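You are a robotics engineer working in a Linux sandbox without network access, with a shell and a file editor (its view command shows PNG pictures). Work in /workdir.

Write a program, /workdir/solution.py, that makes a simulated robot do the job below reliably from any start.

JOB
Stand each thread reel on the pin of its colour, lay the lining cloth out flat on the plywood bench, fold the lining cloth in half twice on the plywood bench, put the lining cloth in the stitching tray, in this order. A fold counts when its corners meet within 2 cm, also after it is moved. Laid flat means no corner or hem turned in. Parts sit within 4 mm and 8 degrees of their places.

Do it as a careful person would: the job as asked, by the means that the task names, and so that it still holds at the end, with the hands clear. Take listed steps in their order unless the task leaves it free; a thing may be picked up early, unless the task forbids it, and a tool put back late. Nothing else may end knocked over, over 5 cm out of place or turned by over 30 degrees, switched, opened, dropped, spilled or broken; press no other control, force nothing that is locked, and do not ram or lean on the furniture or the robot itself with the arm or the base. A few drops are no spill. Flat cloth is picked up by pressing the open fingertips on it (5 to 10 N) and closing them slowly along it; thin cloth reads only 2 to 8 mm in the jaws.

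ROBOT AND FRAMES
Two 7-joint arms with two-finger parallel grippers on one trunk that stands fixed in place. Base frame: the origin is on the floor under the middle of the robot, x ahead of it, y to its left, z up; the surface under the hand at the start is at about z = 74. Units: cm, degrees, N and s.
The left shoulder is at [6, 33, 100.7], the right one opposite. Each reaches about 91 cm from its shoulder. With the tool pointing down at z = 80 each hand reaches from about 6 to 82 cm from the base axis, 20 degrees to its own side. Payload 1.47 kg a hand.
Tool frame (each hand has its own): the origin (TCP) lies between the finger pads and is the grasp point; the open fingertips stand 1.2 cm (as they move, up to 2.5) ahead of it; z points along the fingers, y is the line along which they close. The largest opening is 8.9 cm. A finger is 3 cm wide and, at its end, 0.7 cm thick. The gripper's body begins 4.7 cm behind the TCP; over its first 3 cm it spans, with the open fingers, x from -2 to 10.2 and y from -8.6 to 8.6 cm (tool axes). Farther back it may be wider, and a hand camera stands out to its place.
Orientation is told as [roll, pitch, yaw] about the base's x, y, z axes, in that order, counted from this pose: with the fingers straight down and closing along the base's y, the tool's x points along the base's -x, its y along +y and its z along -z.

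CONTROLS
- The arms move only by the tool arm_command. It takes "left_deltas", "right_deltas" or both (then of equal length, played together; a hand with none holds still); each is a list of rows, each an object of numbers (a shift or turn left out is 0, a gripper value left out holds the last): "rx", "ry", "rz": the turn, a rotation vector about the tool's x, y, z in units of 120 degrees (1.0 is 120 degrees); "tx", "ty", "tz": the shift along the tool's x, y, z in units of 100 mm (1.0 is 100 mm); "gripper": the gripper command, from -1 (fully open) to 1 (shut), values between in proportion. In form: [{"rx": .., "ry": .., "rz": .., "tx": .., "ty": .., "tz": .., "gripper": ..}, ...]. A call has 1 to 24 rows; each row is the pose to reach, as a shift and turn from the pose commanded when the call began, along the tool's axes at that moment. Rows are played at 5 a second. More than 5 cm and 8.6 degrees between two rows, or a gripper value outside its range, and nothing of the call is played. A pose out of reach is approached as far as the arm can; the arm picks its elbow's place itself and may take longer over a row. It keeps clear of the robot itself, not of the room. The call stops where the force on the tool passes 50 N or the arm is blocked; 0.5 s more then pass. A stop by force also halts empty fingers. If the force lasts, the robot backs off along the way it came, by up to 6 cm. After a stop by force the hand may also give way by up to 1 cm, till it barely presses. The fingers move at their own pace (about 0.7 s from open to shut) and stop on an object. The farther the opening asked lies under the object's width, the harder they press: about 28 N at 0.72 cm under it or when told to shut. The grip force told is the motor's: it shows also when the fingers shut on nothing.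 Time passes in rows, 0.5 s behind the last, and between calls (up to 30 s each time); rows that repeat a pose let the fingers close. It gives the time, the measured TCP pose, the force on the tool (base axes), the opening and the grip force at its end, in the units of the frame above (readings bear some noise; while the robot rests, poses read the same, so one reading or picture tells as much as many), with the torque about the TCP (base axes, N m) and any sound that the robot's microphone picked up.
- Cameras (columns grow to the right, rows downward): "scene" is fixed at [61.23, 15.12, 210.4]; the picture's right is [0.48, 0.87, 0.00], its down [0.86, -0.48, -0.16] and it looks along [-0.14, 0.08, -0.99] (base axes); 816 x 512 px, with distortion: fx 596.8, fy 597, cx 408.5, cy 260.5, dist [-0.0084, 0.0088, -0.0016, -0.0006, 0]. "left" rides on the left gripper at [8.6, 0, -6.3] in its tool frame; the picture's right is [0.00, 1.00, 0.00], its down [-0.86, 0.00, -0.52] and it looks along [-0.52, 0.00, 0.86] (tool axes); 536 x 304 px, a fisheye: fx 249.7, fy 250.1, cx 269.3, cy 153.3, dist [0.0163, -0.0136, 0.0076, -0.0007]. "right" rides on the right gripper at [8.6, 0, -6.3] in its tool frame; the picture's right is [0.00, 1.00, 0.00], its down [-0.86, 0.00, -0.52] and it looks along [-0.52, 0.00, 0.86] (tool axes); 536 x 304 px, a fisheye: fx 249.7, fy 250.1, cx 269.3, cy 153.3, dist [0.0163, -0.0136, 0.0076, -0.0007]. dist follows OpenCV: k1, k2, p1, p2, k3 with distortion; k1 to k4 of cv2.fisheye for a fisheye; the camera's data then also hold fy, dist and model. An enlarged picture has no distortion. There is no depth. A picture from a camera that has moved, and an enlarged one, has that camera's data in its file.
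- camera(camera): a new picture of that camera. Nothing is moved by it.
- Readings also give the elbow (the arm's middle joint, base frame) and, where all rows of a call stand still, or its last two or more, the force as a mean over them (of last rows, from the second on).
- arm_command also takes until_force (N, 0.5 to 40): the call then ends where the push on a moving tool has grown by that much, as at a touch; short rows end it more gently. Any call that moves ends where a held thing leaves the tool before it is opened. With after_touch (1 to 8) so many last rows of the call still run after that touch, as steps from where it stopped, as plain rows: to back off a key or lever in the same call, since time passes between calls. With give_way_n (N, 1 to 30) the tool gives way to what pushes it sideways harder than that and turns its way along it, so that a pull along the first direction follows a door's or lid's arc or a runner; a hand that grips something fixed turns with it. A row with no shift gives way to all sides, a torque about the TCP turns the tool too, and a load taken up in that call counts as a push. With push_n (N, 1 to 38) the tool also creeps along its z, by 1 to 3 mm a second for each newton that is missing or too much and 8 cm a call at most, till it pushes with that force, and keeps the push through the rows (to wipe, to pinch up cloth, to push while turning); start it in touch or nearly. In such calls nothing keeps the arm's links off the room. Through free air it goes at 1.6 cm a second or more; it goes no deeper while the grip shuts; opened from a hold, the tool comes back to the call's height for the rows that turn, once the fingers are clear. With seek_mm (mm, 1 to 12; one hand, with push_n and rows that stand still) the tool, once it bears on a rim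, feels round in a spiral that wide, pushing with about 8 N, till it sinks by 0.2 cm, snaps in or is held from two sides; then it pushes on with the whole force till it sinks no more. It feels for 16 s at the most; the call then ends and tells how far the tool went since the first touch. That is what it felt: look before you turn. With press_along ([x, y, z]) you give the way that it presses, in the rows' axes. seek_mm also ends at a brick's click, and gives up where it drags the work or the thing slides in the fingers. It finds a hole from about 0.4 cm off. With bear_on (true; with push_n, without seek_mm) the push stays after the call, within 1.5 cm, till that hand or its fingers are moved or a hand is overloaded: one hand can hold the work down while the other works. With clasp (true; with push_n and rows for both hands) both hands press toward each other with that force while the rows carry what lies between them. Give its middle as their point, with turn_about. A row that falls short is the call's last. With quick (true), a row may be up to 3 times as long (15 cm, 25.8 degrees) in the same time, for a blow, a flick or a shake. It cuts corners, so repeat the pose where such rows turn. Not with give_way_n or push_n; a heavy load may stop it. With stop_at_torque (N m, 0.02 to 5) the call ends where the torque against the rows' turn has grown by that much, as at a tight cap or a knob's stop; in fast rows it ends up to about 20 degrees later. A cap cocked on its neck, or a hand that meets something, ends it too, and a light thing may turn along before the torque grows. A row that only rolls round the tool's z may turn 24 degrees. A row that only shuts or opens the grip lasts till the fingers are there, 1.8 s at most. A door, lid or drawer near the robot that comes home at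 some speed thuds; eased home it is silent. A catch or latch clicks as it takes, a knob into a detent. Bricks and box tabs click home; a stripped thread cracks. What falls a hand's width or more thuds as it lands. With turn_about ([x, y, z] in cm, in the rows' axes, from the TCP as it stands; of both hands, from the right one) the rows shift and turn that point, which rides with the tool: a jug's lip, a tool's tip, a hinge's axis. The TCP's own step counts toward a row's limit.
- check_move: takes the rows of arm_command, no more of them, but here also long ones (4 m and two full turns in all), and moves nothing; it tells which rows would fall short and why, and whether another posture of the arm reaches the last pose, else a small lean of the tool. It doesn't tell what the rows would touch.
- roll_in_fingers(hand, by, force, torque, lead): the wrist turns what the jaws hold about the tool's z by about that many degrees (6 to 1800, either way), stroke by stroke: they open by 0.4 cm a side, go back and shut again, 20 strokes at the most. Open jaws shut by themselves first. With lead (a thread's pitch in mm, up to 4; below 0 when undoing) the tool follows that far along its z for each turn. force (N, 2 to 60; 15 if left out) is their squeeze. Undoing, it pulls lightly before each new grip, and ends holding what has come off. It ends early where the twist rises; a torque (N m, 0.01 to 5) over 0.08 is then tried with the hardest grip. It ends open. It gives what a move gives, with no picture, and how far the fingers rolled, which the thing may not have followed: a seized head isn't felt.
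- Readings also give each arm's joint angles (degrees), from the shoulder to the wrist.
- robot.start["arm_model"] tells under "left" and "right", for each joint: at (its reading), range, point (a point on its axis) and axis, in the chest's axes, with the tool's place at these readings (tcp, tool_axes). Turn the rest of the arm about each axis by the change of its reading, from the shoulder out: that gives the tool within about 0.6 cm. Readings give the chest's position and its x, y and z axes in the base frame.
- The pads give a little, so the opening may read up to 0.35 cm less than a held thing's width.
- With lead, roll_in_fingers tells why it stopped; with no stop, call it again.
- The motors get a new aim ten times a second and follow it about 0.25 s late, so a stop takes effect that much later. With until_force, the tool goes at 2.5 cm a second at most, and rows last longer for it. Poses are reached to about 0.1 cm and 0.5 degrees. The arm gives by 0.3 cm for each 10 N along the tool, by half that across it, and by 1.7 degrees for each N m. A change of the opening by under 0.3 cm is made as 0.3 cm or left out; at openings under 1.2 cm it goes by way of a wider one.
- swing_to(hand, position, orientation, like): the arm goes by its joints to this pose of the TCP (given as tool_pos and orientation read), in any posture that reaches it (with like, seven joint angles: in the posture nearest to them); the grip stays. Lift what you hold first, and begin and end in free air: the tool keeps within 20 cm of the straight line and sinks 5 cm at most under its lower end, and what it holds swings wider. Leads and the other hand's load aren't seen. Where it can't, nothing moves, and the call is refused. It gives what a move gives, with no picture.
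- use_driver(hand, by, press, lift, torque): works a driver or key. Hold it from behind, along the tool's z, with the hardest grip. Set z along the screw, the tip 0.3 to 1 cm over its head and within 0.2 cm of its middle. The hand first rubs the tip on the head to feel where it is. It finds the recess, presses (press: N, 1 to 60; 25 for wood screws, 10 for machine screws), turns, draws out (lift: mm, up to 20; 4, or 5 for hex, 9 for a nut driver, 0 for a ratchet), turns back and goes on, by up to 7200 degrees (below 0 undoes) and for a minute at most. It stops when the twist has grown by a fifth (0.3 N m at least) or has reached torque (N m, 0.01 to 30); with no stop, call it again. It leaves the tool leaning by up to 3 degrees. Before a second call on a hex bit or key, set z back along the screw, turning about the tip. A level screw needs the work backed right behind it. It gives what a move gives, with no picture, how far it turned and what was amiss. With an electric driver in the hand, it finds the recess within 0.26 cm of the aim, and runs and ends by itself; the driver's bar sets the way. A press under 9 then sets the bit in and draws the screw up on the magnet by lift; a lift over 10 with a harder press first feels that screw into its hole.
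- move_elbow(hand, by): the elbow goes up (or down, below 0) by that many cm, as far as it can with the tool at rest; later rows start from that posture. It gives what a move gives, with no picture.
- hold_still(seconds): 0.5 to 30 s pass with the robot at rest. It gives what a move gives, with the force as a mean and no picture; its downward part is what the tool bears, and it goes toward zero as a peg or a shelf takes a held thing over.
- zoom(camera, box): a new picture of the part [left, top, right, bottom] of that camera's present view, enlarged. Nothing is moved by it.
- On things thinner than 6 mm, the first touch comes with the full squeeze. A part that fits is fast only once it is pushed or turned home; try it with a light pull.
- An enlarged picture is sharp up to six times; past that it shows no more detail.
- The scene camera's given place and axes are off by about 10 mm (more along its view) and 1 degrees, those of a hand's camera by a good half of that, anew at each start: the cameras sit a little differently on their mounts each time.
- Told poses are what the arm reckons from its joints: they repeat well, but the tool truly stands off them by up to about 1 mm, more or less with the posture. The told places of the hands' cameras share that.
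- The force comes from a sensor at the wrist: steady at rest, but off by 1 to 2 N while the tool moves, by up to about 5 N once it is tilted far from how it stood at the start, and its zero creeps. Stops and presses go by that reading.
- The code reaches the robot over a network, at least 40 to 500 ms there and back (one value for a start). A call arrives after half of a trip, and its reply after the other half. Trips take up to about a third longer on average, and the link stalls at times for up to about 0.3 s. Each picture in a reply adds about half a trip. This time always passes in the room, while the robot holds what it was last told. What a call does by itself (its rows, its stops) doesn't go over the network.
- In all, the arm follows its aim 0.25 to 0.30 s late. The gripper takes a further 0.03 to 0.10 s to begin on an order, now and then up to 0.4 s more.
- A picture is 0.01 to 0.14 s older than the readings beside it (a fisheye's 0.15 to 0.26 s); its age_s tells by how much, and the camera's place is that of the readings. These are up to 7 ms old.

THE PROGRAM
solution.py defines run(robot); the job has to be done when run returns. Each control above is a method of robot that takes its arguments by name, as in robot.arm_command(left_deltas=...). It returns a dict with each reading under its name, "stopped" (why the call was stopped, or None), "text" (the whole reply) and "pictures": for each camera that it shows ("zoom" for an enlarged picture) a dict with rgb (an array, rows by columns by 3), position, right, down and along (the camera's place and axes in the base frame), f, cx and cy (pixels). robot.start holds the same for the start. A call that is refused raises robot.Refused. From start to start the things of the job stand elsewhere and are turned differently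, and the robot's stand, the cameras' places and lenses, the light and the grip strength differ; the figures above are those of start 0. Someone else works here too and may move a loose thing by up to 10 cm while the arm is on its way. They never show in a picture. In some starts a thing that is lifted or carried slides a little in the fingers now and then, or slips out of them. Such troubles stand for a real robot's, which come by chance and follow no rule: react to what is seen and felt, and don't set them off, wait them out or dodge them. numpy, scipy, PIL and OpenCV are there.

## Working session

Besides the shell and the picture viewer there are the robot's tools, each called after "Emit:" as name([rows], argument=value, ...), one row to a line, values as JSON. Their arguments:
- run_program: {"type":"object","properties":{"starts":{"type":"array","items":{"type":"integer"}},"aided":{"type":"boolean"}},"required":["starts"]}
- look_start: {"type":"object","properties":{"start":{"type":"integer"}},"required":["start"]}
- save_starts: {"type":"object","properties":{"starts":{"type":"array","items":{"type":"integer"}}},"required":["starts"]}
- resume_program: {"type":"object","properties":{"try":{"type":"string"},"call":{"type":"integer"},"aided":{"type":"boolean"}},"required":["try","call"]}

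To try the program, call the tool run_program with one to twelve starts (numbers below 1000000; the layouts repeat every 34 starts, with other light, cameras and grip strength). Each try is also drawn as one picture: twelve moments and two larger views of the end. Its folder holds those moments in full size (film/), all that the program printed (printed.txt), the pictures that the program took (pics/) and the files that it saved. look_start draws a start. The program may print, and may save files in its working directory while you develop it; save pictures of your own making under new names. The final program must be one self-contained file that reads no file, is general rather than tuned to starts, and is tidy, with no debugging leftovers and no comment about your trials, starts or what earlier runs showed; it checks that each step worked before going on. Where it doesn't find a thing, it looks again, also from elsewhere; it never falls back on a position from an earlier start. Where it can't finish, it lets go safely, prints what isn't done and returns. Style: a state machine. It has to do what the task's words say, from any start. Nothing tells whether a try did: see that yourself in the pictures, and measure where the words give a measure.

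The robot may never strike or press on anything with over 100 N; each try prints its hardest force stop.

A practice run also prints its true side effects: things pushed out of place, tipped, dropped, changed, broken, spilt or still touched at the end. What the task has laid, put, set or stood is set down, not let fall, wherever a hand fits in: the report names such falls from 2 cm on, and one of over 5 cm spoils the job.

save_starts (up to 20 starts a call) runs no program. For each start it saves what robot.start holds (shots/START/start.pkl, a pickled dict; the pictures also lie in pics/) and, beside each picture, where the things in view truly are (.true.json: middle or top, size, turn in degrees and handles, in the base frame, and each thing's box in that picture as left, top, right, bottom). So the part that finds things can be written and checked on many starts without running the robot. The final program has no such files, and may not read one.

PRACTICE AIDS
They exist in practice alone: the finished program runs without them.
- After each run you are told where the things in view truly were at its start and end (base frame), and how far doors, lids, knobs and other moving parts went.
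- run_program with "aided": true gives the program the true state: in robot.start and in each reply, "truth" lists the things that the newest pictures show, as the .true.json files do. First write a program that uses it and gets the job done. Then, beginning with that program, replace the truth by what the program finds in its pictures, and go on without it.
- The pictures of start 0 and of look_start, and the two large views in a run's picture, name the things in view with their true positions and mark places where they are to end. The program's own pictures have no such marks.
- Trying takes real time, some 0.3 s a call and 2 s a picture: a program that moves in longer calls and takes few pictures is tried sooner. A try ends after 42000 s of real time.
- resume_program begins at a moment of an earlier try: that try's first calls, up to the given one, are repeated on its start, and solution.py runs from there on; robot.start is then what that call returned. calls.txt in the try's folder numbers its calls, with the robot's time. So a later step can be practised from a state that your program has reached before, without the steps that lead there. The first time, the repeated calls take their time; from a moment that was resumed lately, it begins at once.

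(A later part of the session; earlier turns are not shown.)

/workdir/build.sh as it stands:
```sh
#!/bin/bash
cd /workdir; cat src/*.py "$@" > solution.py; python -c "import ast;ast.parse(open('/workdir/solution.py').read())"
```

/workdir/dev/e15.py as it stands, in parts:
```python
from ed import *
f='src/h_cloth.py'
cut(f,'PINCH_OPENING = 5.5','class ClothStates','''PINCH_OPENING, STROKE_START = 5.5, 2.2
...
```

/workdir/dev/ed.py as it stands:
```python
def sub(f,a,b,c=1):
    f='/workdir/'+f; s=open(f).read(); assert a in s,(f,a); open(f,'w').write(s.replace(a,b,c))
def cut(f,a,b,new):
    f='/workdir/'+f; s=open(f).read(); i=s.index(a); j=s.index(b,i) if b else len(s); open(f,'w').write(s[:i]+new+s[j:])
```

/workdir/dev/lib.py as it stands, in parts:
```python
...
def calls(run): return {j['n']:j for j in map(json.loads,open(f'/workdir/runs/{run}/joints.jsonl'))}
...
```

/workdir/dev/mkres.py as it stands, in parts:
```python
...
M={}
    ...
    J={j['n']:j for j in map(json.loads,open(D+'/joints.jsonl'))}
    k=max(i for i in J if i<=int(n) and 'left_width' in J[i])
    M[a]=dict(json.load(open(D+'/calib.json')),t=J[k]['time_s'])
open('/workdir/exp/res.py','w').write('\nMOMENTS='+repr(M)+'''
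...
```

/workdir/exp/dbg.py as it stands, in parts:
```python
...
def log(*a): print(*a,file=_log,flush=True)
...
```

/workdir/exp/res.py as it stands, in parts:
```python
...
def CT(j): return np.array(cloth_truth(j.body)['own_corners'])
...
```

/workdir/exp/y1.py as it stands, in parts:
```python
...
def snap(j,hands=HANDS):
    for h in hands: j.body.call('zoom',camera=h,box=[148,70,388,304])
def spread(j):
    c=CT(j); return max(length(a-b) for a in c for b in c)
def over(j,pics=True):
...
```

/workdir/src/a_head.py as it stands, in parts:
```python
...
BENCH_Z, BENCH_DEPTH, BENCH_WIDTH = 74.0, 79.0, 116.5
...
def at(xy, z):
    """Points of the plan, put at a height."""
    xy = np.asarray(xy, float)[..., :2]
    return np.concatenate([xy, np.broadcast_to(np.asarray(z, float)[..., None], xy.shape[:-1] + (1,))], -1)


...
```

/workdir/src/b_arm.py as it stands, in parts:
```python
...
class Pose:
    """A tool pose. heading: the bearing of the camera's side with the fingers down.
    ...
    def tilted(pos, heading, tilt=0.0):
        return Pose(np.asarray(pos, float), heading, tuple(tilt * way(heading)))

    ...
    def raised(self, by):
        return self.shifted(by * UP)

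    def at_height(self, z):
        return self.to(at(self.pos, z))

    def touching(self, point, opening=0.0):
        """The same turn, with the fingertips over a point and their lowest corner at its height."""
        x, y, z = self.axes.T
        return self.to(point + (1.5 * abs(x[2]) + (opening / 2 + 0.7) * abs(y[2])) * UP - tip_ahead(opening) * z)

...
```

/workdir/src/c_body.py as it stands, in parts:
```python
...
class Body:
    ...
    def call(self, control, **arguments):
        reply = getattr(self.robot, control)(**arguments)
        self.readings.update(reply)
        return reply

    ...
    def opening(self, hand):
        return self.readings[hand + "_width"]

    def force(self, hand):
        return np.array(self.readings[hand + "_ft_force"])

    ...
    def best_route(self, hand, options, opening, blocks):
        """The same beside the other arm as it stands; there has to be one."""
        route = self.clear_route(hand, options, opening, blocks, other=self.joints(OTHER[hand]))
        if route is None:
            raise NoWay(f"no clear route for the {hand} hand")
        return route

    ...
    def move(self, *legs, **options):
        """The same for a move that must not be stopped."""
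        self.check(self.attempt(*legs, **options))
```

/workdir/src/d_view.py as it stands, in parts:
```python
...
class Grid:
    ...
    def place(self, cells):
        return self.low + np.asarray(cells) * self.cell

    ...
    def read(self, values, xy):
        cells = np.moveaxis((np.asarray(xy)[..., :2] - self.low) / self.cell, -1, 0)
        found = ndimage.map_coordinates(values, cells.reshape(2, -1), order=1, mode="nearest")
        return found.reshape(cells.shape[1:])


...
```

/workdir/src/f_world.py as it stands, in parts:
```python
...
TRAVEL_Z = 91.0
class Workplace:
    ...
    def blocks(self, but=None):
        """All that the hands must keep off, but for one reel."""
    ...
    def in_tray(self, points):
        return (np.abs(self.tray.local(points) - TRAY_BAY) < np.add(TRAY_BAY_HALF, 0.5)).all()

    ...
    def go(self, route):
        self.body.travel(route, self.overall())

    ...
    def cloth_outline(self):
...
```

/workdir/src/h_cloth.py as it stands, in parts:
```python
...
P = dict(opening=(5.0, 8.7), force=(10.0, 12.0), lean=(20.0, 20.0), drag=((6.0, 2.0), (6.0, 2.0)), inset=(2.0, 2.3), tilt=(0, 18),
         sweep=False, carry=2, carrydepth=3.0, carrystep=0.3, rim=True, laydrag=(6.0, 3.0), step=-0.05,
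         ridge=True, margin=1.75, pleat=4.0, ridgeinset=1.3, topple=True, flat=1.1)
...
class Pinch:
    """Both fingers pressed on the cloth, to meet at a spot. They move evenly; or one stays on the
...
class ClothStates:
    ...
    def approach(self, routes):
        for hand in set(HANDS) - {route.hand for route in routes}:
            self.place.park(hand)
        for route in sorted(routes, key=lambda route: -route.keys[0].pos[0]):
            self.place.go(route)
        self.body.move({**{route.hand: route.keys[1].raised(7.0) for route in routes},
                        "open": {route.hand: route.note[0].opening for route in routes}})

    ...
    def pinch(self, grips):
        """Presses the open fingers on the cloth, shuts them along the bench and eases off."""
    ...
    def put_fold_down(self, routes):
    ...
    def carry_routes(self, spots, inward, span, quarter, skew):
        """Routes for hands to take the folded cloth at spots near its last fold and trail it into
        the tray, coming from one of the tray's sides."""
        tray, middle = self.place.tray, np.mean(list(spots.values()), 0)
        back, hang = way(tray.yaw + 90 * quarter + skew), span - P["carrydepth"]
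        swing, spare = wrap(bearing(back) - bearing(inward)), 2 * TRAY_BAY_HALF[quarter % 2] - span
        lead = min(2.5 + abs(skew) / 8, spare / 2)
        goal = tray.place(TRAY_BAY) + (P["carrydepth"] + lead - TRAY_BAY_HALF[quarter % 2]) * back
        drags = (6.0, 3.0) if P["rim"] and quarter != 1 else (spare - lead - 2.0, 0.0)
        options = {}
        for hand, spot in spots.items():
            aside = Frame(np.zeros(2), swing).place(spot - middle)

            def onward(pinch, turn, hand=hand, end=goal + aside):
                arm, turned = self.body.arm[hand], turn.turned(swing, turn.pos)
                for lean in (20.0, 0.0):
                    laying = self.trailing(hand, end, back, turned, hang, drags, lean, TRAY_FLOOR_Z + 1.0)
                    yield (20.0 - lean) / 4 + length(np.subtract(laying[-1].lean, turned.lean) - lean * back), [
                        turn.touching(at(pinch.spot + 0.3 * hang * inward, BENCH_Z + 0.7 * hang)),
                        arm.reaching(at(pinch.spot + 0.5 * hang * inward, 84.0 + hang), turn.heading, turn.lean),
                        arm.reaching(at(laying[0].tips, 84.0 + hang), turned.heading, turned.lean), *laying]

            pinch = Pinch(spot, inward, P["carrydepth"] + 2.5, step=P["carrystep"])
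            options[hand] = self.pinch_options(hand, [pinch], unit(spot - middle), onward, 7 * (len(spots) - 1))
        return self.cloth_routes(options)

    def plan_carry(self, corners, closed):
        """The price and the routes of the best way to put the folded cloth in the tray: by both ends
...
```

```bash
cd /workdir; python - <<'EOF'
import sys; sys.path.insert(0,'dev')
from ed import *
s=open('dev/mkres.py').read()
s=s.replace("k=max(i for i in J if i<=int(n) and 'left_width' in J[i])","t=[float(l.split()[1]) for l in open(D+'/calls.txt') if l.split()[0]==n][0]").replace("t=J[k]['time_s'])","t=t-1)")
open('dev/mkres.py','w').write(s)
sub('src/h_cloth.py','Pinch(spot, inward, P["carrydepth"] + 2.5, step=P["carrystep"])','Pinch(spot, inward, P["carrydepth"] + 1.8, 20.0, step=P["carrystep"])')
sub('src/h_cloth.py','onward, 7 * (len(spots) - 1))','onward)')
EOF
python dev/mkres.py 016_8:125 016_20:92 016_13:90 016_2:171 016_22:383 022_20:117; python - <<'EOF'
import re
s=open('/workdir/exp/res.py').read(); M=eval(s.split('\n')[1][8:]); print({k:round(v['t'],1) for k,v in M.items()})
EOF
cat > exp/y4.py <<'EOF'
def out(*a): log(*a); print(*a)
def carry(j,side):
    body=j.body; P.update(carrydepth=4.6,carrystep=.28)
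    routes=j.plan_carry(j.cloth.corners,[np.array(side)])[1]; C0=CT(j)
    j.approach(routes); j.pinch({r.hand:r.note for r in routes}); snap(j,[r.hand for r in routes]); out('pinched',[body.opening(r.hand) for r in routes],(CT(j)-C0).round(1).tolist())
    j.put_fold_down(routes); o=j.cloth=j.place.cloth_outline()
    out('CARRIED',f'spread {spread(j):.1f} area {o.area:.0f} sides {o.sides} uneven {o.unevenness:.1f} in {j.place.in_tray(o.rim)}',CT(j).tolist())
def experiment(name,j):
    j.cloth=j.place.cloth_outline(); body=j.body
    if name=='022_20:117':
        out(CT(j).tolist()); c=CT(j)[:,:2].mean(0)+[-1.,-1.]
        p=Pose.tilted(at(c,BENCH_Z),0.).touching(at(c,BENCH_Z+.15))
        j.place.go(body.best_route('left',[(0,[p.at_height(TRAVEL_Z),p])],0.,j.place.blocks()))
        body.move({'left':p.raised(3.),'open':{'left':0.}},{'left':p,'speed':3.}); out(body.force('left'),CT(j).tolist())
        body.call('hold_still',seconds=8); body.move({'left':p.raised(3.),'speed':4.},{'left':p.at_height(TRAVEL_Z)}); out('pressed',CT(j).tolist())
        j.cloth=j.place.cloth_outline(); carry(j,(0.,-1.))
    else: over(j)
EOF
./build.sh exp/dbg.py exp/res.py exp/y1.py exp/y4.py
```

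```text
{'016_8:125': 321.2, '016_20:92': 242.8, '016_13:90': 202.2, '016_2:171': 425.8, '016_22:383': 1058.0, '022_20:117': 290.8}
```

Emit:
resume_program(try="022_start20", call=117, aided=true)

```text
start 20: the program ran to its end; ended at 372 s after 30 calls; force stops 0; side effects: none; picture: runs/023_start20/film.png
truly, at the start (base frame, cm): stitching tray middle [53.5, -31.5, 76.7], turned -107.0 degrees; thread reel middle [48.2, 25.4, 76.8], turned 66.0 degrees; thread reel middle [65.4, 40.9, 76.8], turned 28.0 degrees; thread reel middle [46.1, 39.0, 77.7], turned -103.0 degrees; thread reel middle [52.1, 37.6, 77.7], turned -103.0 degrees; thread reel middle [55.7, 26.3, 76.8], turned 60.0 degrees; lining cloth middle [50.4, 6.6, 76.1], its own corners [[56.4, 12.8, 74.1], [61.0, 2.3, 74.1], [47.2, -4.9, 74.1], [38.3, 17.3, 74.1]], 28% lying open; plywood bench top [64.5, 0.7, 74.0], turned -90.0 degrees; stitching tray top [50.1, -30.4, 74.5], turned -107.0 degrees; reel board middle [46.1, 39.0, 74.4], turned -103.0 degrees
truly, at the end (base frame, cm): stitching tray middle [53.5, -31.5, 76.7], turned -107.0 degrees; thread reel middle [57.8, 49.4, 76.8], turned 91.0 degrees; thread reel middle [65.4, 40.9, 76.8], turned 28.0 degrees; thread reel middle [46.1, 39.0, 77.7], turned -103.0 degrees; thread reel middle [52.1, 37.6, 77.7], turned -103.0 degrees; thread reel middle [51.7, 49.5, 76.8], turned 88.0 degrees; lining cloth middle [49.3, -25.4, 75.9], its own corners [[49.5, -12.1, 79.2], [49.6, -13.7, 78.4], [63.9, -26.3, 75.6], [64.7, -24.7, 74.9]], 28% lying open; plywood bench top [64.5, 0.7, 74.0], turned -90.0 degrees; stitching tray top [50.1, -30.4, 74.5], turned -107.0 degrees; reel board middle [46.1,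 39.0, 74.4], turned -103.0 degrees
[[56.1, 28.4, 74.2], [55.5, 29.2, 74.2], [56.0, 28.1, 75.7], [56.3, 28.1, 74.1]]
[-0.4 -0.1  3.1] [[56.1, 28.3, 74.1], [55.6, 29.2, 74.1], [56.0, 28.7, 74.2], [56.3, 28.1, 74.0]]
pressed [[56.1, 28.4, 74.3], [55.5, 29.2, 74.3], [56.0, 28.4, 75.4], [56.3, 28.1, 74.1]]
pinched [1.43, 1.51] [[-0.3, 1.6, 0.1], [-0.3, 1.6, 0.1], [0.1, 0.7, 0.0], [-0.3, 1.6, 0.0]]
CARRIED spread 20.5 area 429 sides [21.64 13.64 23.69 23.01] uneven 4.6 in False [[49.5, -12.1, 79.2], [49.6, -13.7, 78.4], [63.9, -26.3, 75.6], [64.7, -24.7, 74.9]]
```

Emit:
resume_program(try="016_start13", call=90, aided=true)

```text
start 13: the program ran to its end; ended at 238 s after 25 calls; force stops 0; side effects: none; picture: runs/024_start13/film.png
truly, at the start (base frame, cm): stitching tray middle [56.1, -23.8, 76.7], turned -84.0 degrees; thread reel middle [45.4, 55.4, 76.8], turned -98.0 degrees; thread reel middle [53.4, 29.1, 76.8], turned -127.0 degrees; thread reel middle [46.7, 44.2, 77.7], turned -91.0 degrees; thread reel middle [52.9, 44.1, 77.7], turned -91.0 degrees; thread reel middle [33.0, 28.0, 76.8], turned 43.0 degrees; lining cloth middle [50.4, 11.6, 76.1], its own corners [[56.4, 17.8, 74.1], [61.0, 7.3, 74.1], [47.2, 0.1, 74.1], [38.3, 22.3, 74.1]], 28% lying open; plywood bench top [64.5, 5.7, 74.0], turned -90.0 degrees; stitching tray top [52.7, -24.1, 74.5], turned -84.0 degrees; reel board middle [46.7, 44.2, 74.4], turned -91.0 degrees
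truly, at the end (base frame, cm): stitching tray middle [56.1, -23.8, 76.7], turned -84.0 degrees; thread reel middle [45.4, 55.4, 76.8], turned -98.0 degrees; thread reel middle [58.2, 54.0, 76.8], turned -99.0 degrees; thread reel middle [46.7, 44.2, 77.7], turned -91.0 degrees; thread reel middle [52.9, 44.1, 77.7], turned -91.0 degrees; thread reel middle [52.1, 54.0, 76.8], turned 80.0 degrees; lining cloth middle [45.1, 25.5, 74.3], its own corners [[56.0, 34.2, 74.3], [54.9, 34.4, 74.3], [52.3, 32.4, 74.9], [55.9, 33.6, 74.1]], 26% lying open; plywood bench top [64.5, 5.7, 74.0], turned -90.0 degrees; stitching tray top [52.7, -24.1, 74.5], turned -84.0 degrees; reel board middle [46.7, 44.2, 74.4], turned -91.0 degrees
RESULT spread 4.2 area 414 sides [21.61 18.84 21.88 18.87] uneven 0.7 [[56.0, 34.2, 74.3], [54.9, 34.4, 74.3], [52.3, 32.4, 74.9], [55.9, 33.6, 74.1]]
```

```bash
cd /workdir; for d in runs/023* runs/024*; do stat -c '%n %w %y' $d/log.txt $d/solution.py; done; python dev/mz.py 023 024
```

```text
runs/023_start20/log.txt 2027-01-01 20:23:35.528533806 +0000 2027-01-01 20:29:15.868544329 +0000
runs/023_start20/solution.py 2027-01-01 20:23:34.396533771 +0000 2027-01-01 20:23:34.405199991 +0000
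runs/024_start13/log.txt 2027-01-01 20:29:52.184545452 +0000 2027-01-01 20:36:51.628558421 +0000
runs/024_start13/solution.py 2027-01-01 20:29:50.016545385 +0000 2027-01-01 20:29:50.020545385 +0000
12
```

View /workdir/tmp/a.png

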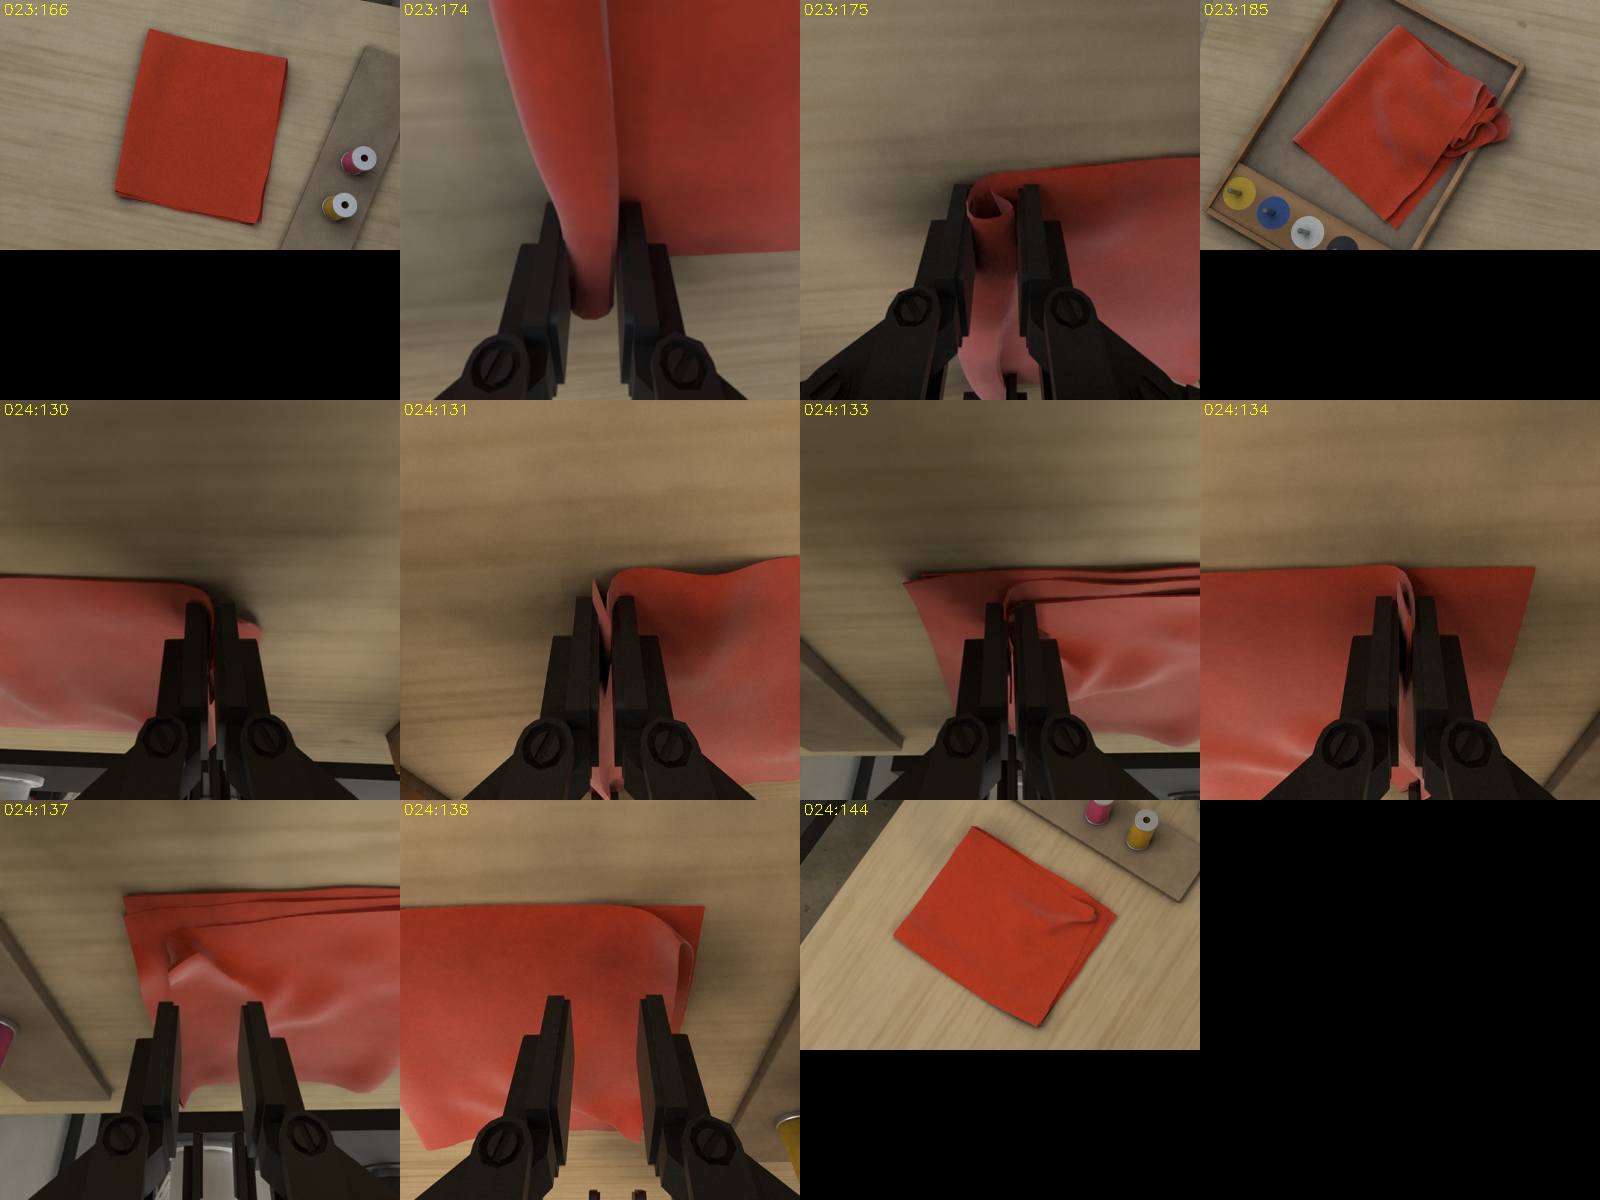

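```bash
cd /workdir; grep -v "^        " runs/023_start20/log.txt | sed -n '/PINCH/,$p' | cut -c1-230 | head -24; grep -E "PINCH|  C |arm_c" runs/024_start13/log.txt | cut -c1-230 | head -12
```

```text
  PINCH right spot [54.22 15.03] in 89 layers 1 ridge False open 6.3999999999999995 F 20.0 h179 lean [-0.  0.] -> w 1.43
  PINCH left spot [36.39 15.4 ] in 89 layers 1 ridge False open 6.3999999999999995 F 20.0 h-181 lean [ 7. -0.] -> w 1.51
  #16 zoom right
  #17 zoom left
pinched [1.43, 1.51] [[-0.3, 1.6, 0.1], [-0.3, 1.6, 0.1], [0.1, 0.7, 0.0], [-0.3, 1.6, 0.0]]
  #18 [351.3s real 154 cpu 9] arm_c  L [ 50.79  -6.56 100.75] h-208 l[ 6. -3.] w1.48 F[ 0.2 -0.4 -0.2] T[-0.04  0.05  0.02] R [ 66.72 -14.85 100.64] h152 l[1. 1.] w1.43 F[-0.1  0.  -0.3] T[ 0.01 -0.02 -0.03]
      C 52.4,-9.2,74.2 52.8,-9.2,76.2 68.9,-13.3,83.3 67.5,-13.3,81.2 0.09 100.0
  #19 [354.0s real 166 cpu 9] arm_c  L [51.86 -8.56 93.8 ] h-210 l[ 6. -4.] w1.48 F[ 0.2 -0.4  0.3] T[-0.05  0.07  0.03] R [ 67.67 -17.45  93.59] h150 l[ 0. -0.] w1.43 F[0.  0.3 0. ] T[ 0.07 -0.02 -0.04]
      C 53.2,-10.1,74.1 53.5,-12.0,74.1 69.6,-16.3,76.1 67.5,-17.9,74.1 0.11 93.1
  #20 [359.0s real 193 cpu 9] arm_c  L [ 39.19 -30.32  78.43] h-209 l[21.  4.] w1.51 F[ 0.7 -0.6  0.3] T[-0.04  0.14  0.01] R [ 55.61 -38.86  77.95] h150 l[ 0. -0.] w1.43 F[-0.1  0.2  0. ] T[ 0.04 -0.02 -0.04]
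      C 49.5,-12.1,79.2 49.6,-13.7,78.4 63.9,-26.4,75.7 64.7,-24.7,74.9 0.26 79.4
  #21 [361.2s real 201 cpu 9] arm_c  L [ 38.69 -31.14  90.96] h-209 l[22.  3.] w3.48 F[0.5 0.1 0.1] T[0.04 0.06 0.01] R [ 55.09 -39.86  91.01] h150 l[0. 0.] w3.43 F[ 0.  -0.2  0. ] T[ 0.02  0.02 -0.01]
      C 49.5,-12.1,79.2 49.6,-13.7,78.4 63.9,-26.3,75.6 64.7,-24.7,74.9 0.28 79.4
  #22 [363.7s real 203 cpu 9] swing  L [ 58.28  19.14 100.28] h-97 l[5. 7.] w3.51 F[-0.1 -0.6  0.6] T[-0.01 -0.1   0.01] dq 60 off 0.2
  #23 [366.2s real 205 cpu 9] swing  L [31.97 48.02 95.  ] h15 l[-0.  0.] w3.51 F[ 0.  -0.7  0.4] T[0.1  0.04 0.01] dq 61 off 1.3
  #24 [370.2s real 208 cpu 9] swing  R [ 21.   -59.01 101.02] h-45 l[-0. -0.] w3.43 F[-0.2  0.3 -0.1] T[-0.03  0.06 -0.02] dq 141 off 1.9
  #25 camera scene
  #26 zoom scene
CARRIED spread 20.5 area 429 sides [21.64 13.64 23.69 23.01] uneven 4.6 in False [[49.5, -12.1, 79.2], [49.6, -13.7, 78.4], [63.9, -26.3, 75.6], [64.7, -24.7, 74.9]]
  #5 [215.0s real 10 cpu 3] arm_c  L [53.67 -2.19 83.57] h-2 l[-16.   2.] w5.92 F[-0.1 -0.1  0.9] T[0.02 0.07 0.  ] R [35.68 -1.49 83.37] h178 l[7. 1.] w5.92 F[0.  0.  0.2] T[-0.    0.   -0.01]
      C 55.4,34.7,74.5 55.3,-2.6,74.9 54.7,-3.3,75.0 55.5,34.0,74.1 0.51 75.0
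  #6 [216.8s real 12 cpu 3] arm_c  L [53.61 -2.08 76.49] h-2 l[-16.   2.] w5.92 F[-0.1 -0.1  1.5] T[ 0.03  0.07 -0.  ] R [35.79 -1.34 76.36] h178 l[7. 1.] w5.92 F[-0.2  0.1  1.4] T[-0.01  0.03 -0.01]
      C 55.4,34.7,74.5 55.2,-2.6,74.9 54.7,-3.3,75.0 55.5,34.0,74.1 0.51 75.0
  #7 [221.0s real 33 cpu 3] arm_c  L [53.76  0.83 77.01] h-2 l[-16.   3.] w0.24 F[-0.6 -0.2  0.9] T[0.02 0.02 0.  ] R [35.91  1.53 76.8 ] h178 l[7. 3.] w0.4 F[ 0.7 -0.3  0.3] T[-0.04  0.01 -0.01]
      C 55.8,34.1,74.5 52.9,0.9,77.2 52.9,0.9,74.5 55.8,33.5,74.2 0.46 77.2
  PINCH right spot [36.15  1.61] in 88 layers 1 ridge False open 5.9 F 20.0 h178 lean [ 7. -0.] -> w 0.4
  PINCH left spot [53.15  0.96] in 88 layers 1 ridge False open 5.9 F 20.0 h-2 lean [-16.   1.] -> w 0.24
  #10 [225.8s real 64 cpu 3] arm_c  L [54.02 30.73 77.31] h-2 l[-16.   1.] w0.24 F[-1.8 -0.5  1.2] T[ 0.03 -0.    0.  ] R [35.83 30.54 77.26] h177 l[ 7. -0.] w0.44 F[ 2.3 -0.7  1.8] T[ 0.03  0.01 -0.  ]
      C 55.9,34.2,74.6 53.2,30.7,77.5 53.1,30.7,74.7 55.9,33.6,74.2 0.26 77.5
  #13 [228.5s real 78 cpu 3] arm_c  L [53.97 30.71 81.33] h-2 l[-16.   1.] w2.16 F[ 0.1 -0.3  0.5] T[0.05 0.03 0.01] R [35.8  30.61 81.15] h178 l[ 7. -1.] w2.24 F[ 0.3 -0.2  0.2] T[-0.04  0.04 -0.01]
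      C 56.0,34.2,74.3 54.9,34.4,74.3 52.3,32.4,74.9 55.9,33.6,74.1 0.26 76.4
```

```bash
cd /workdir; ls; ls src exp dev; wc -l src/*; cat build.sh
```

```text
__pycache__
build.sh
dev
exp
old
pics
runs
shots
solution.py
src
start0
tmp
dev:
acc.py
c1.py
c2.py
c3.py
common.py
cs.py
d2.py
diag.py
dry.py
dry3.py
dry4.py
dry5.py
e15.py
e2.py
ed.py
ev.py
f1.py
fr.py
hc.py
hg.py
ikfit.py
ins.py
lay.py
lib.py
looks.py
ly.py
mkres.py
mock.py
mockc.py
mockd.py
mockl.py
mont.py
moved.py
mp.py
mz.py
ns.py
ov.py
par.sh
pics.py
pk.py
rack.py
recal.py
rl.py
room.py
s1.py
s2.py
s3.py
seat.py
seq.py
sl.py
slide.py
sp.py
sq.py
st.py
t1.py
tab.py
tips.py
tops_data.py
tops_stat.py
tops_test.py
tr.py
tri.py
trp.py
two.py
zs.py

exp:
dbg.py
e1.py
e2.py
e3.py
quick.py
reelonly.py
res.py
x1.py
x2.py
x3.py
x4.py
x5.py
x6.py
y1.py
y2.py
y3.py
y4.py

src:
a_head.py
b_arm.py
c_body.py
d_view.py
e_find.py
e_outline.py
f_world.py
g_reels.py
h_cloth.py
z_main.py
    71 src/a_head.py
   222 src/b_arm.py
   276 src/c_body.py
   143 src/d_view.py
   232 src/e_find.py
   142 src/e_outline.py
   240 src/f_world.py
   384 src/g_reels.py
   507 src/h_cloth.py
    40 src/z_main.py
  2257 total
#!/bin/bash
cd /workdir; cat src/*.py "$@" > solution.py; python -c "import ast;ast.parse(open('/workdir/solution.py').read())"
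```

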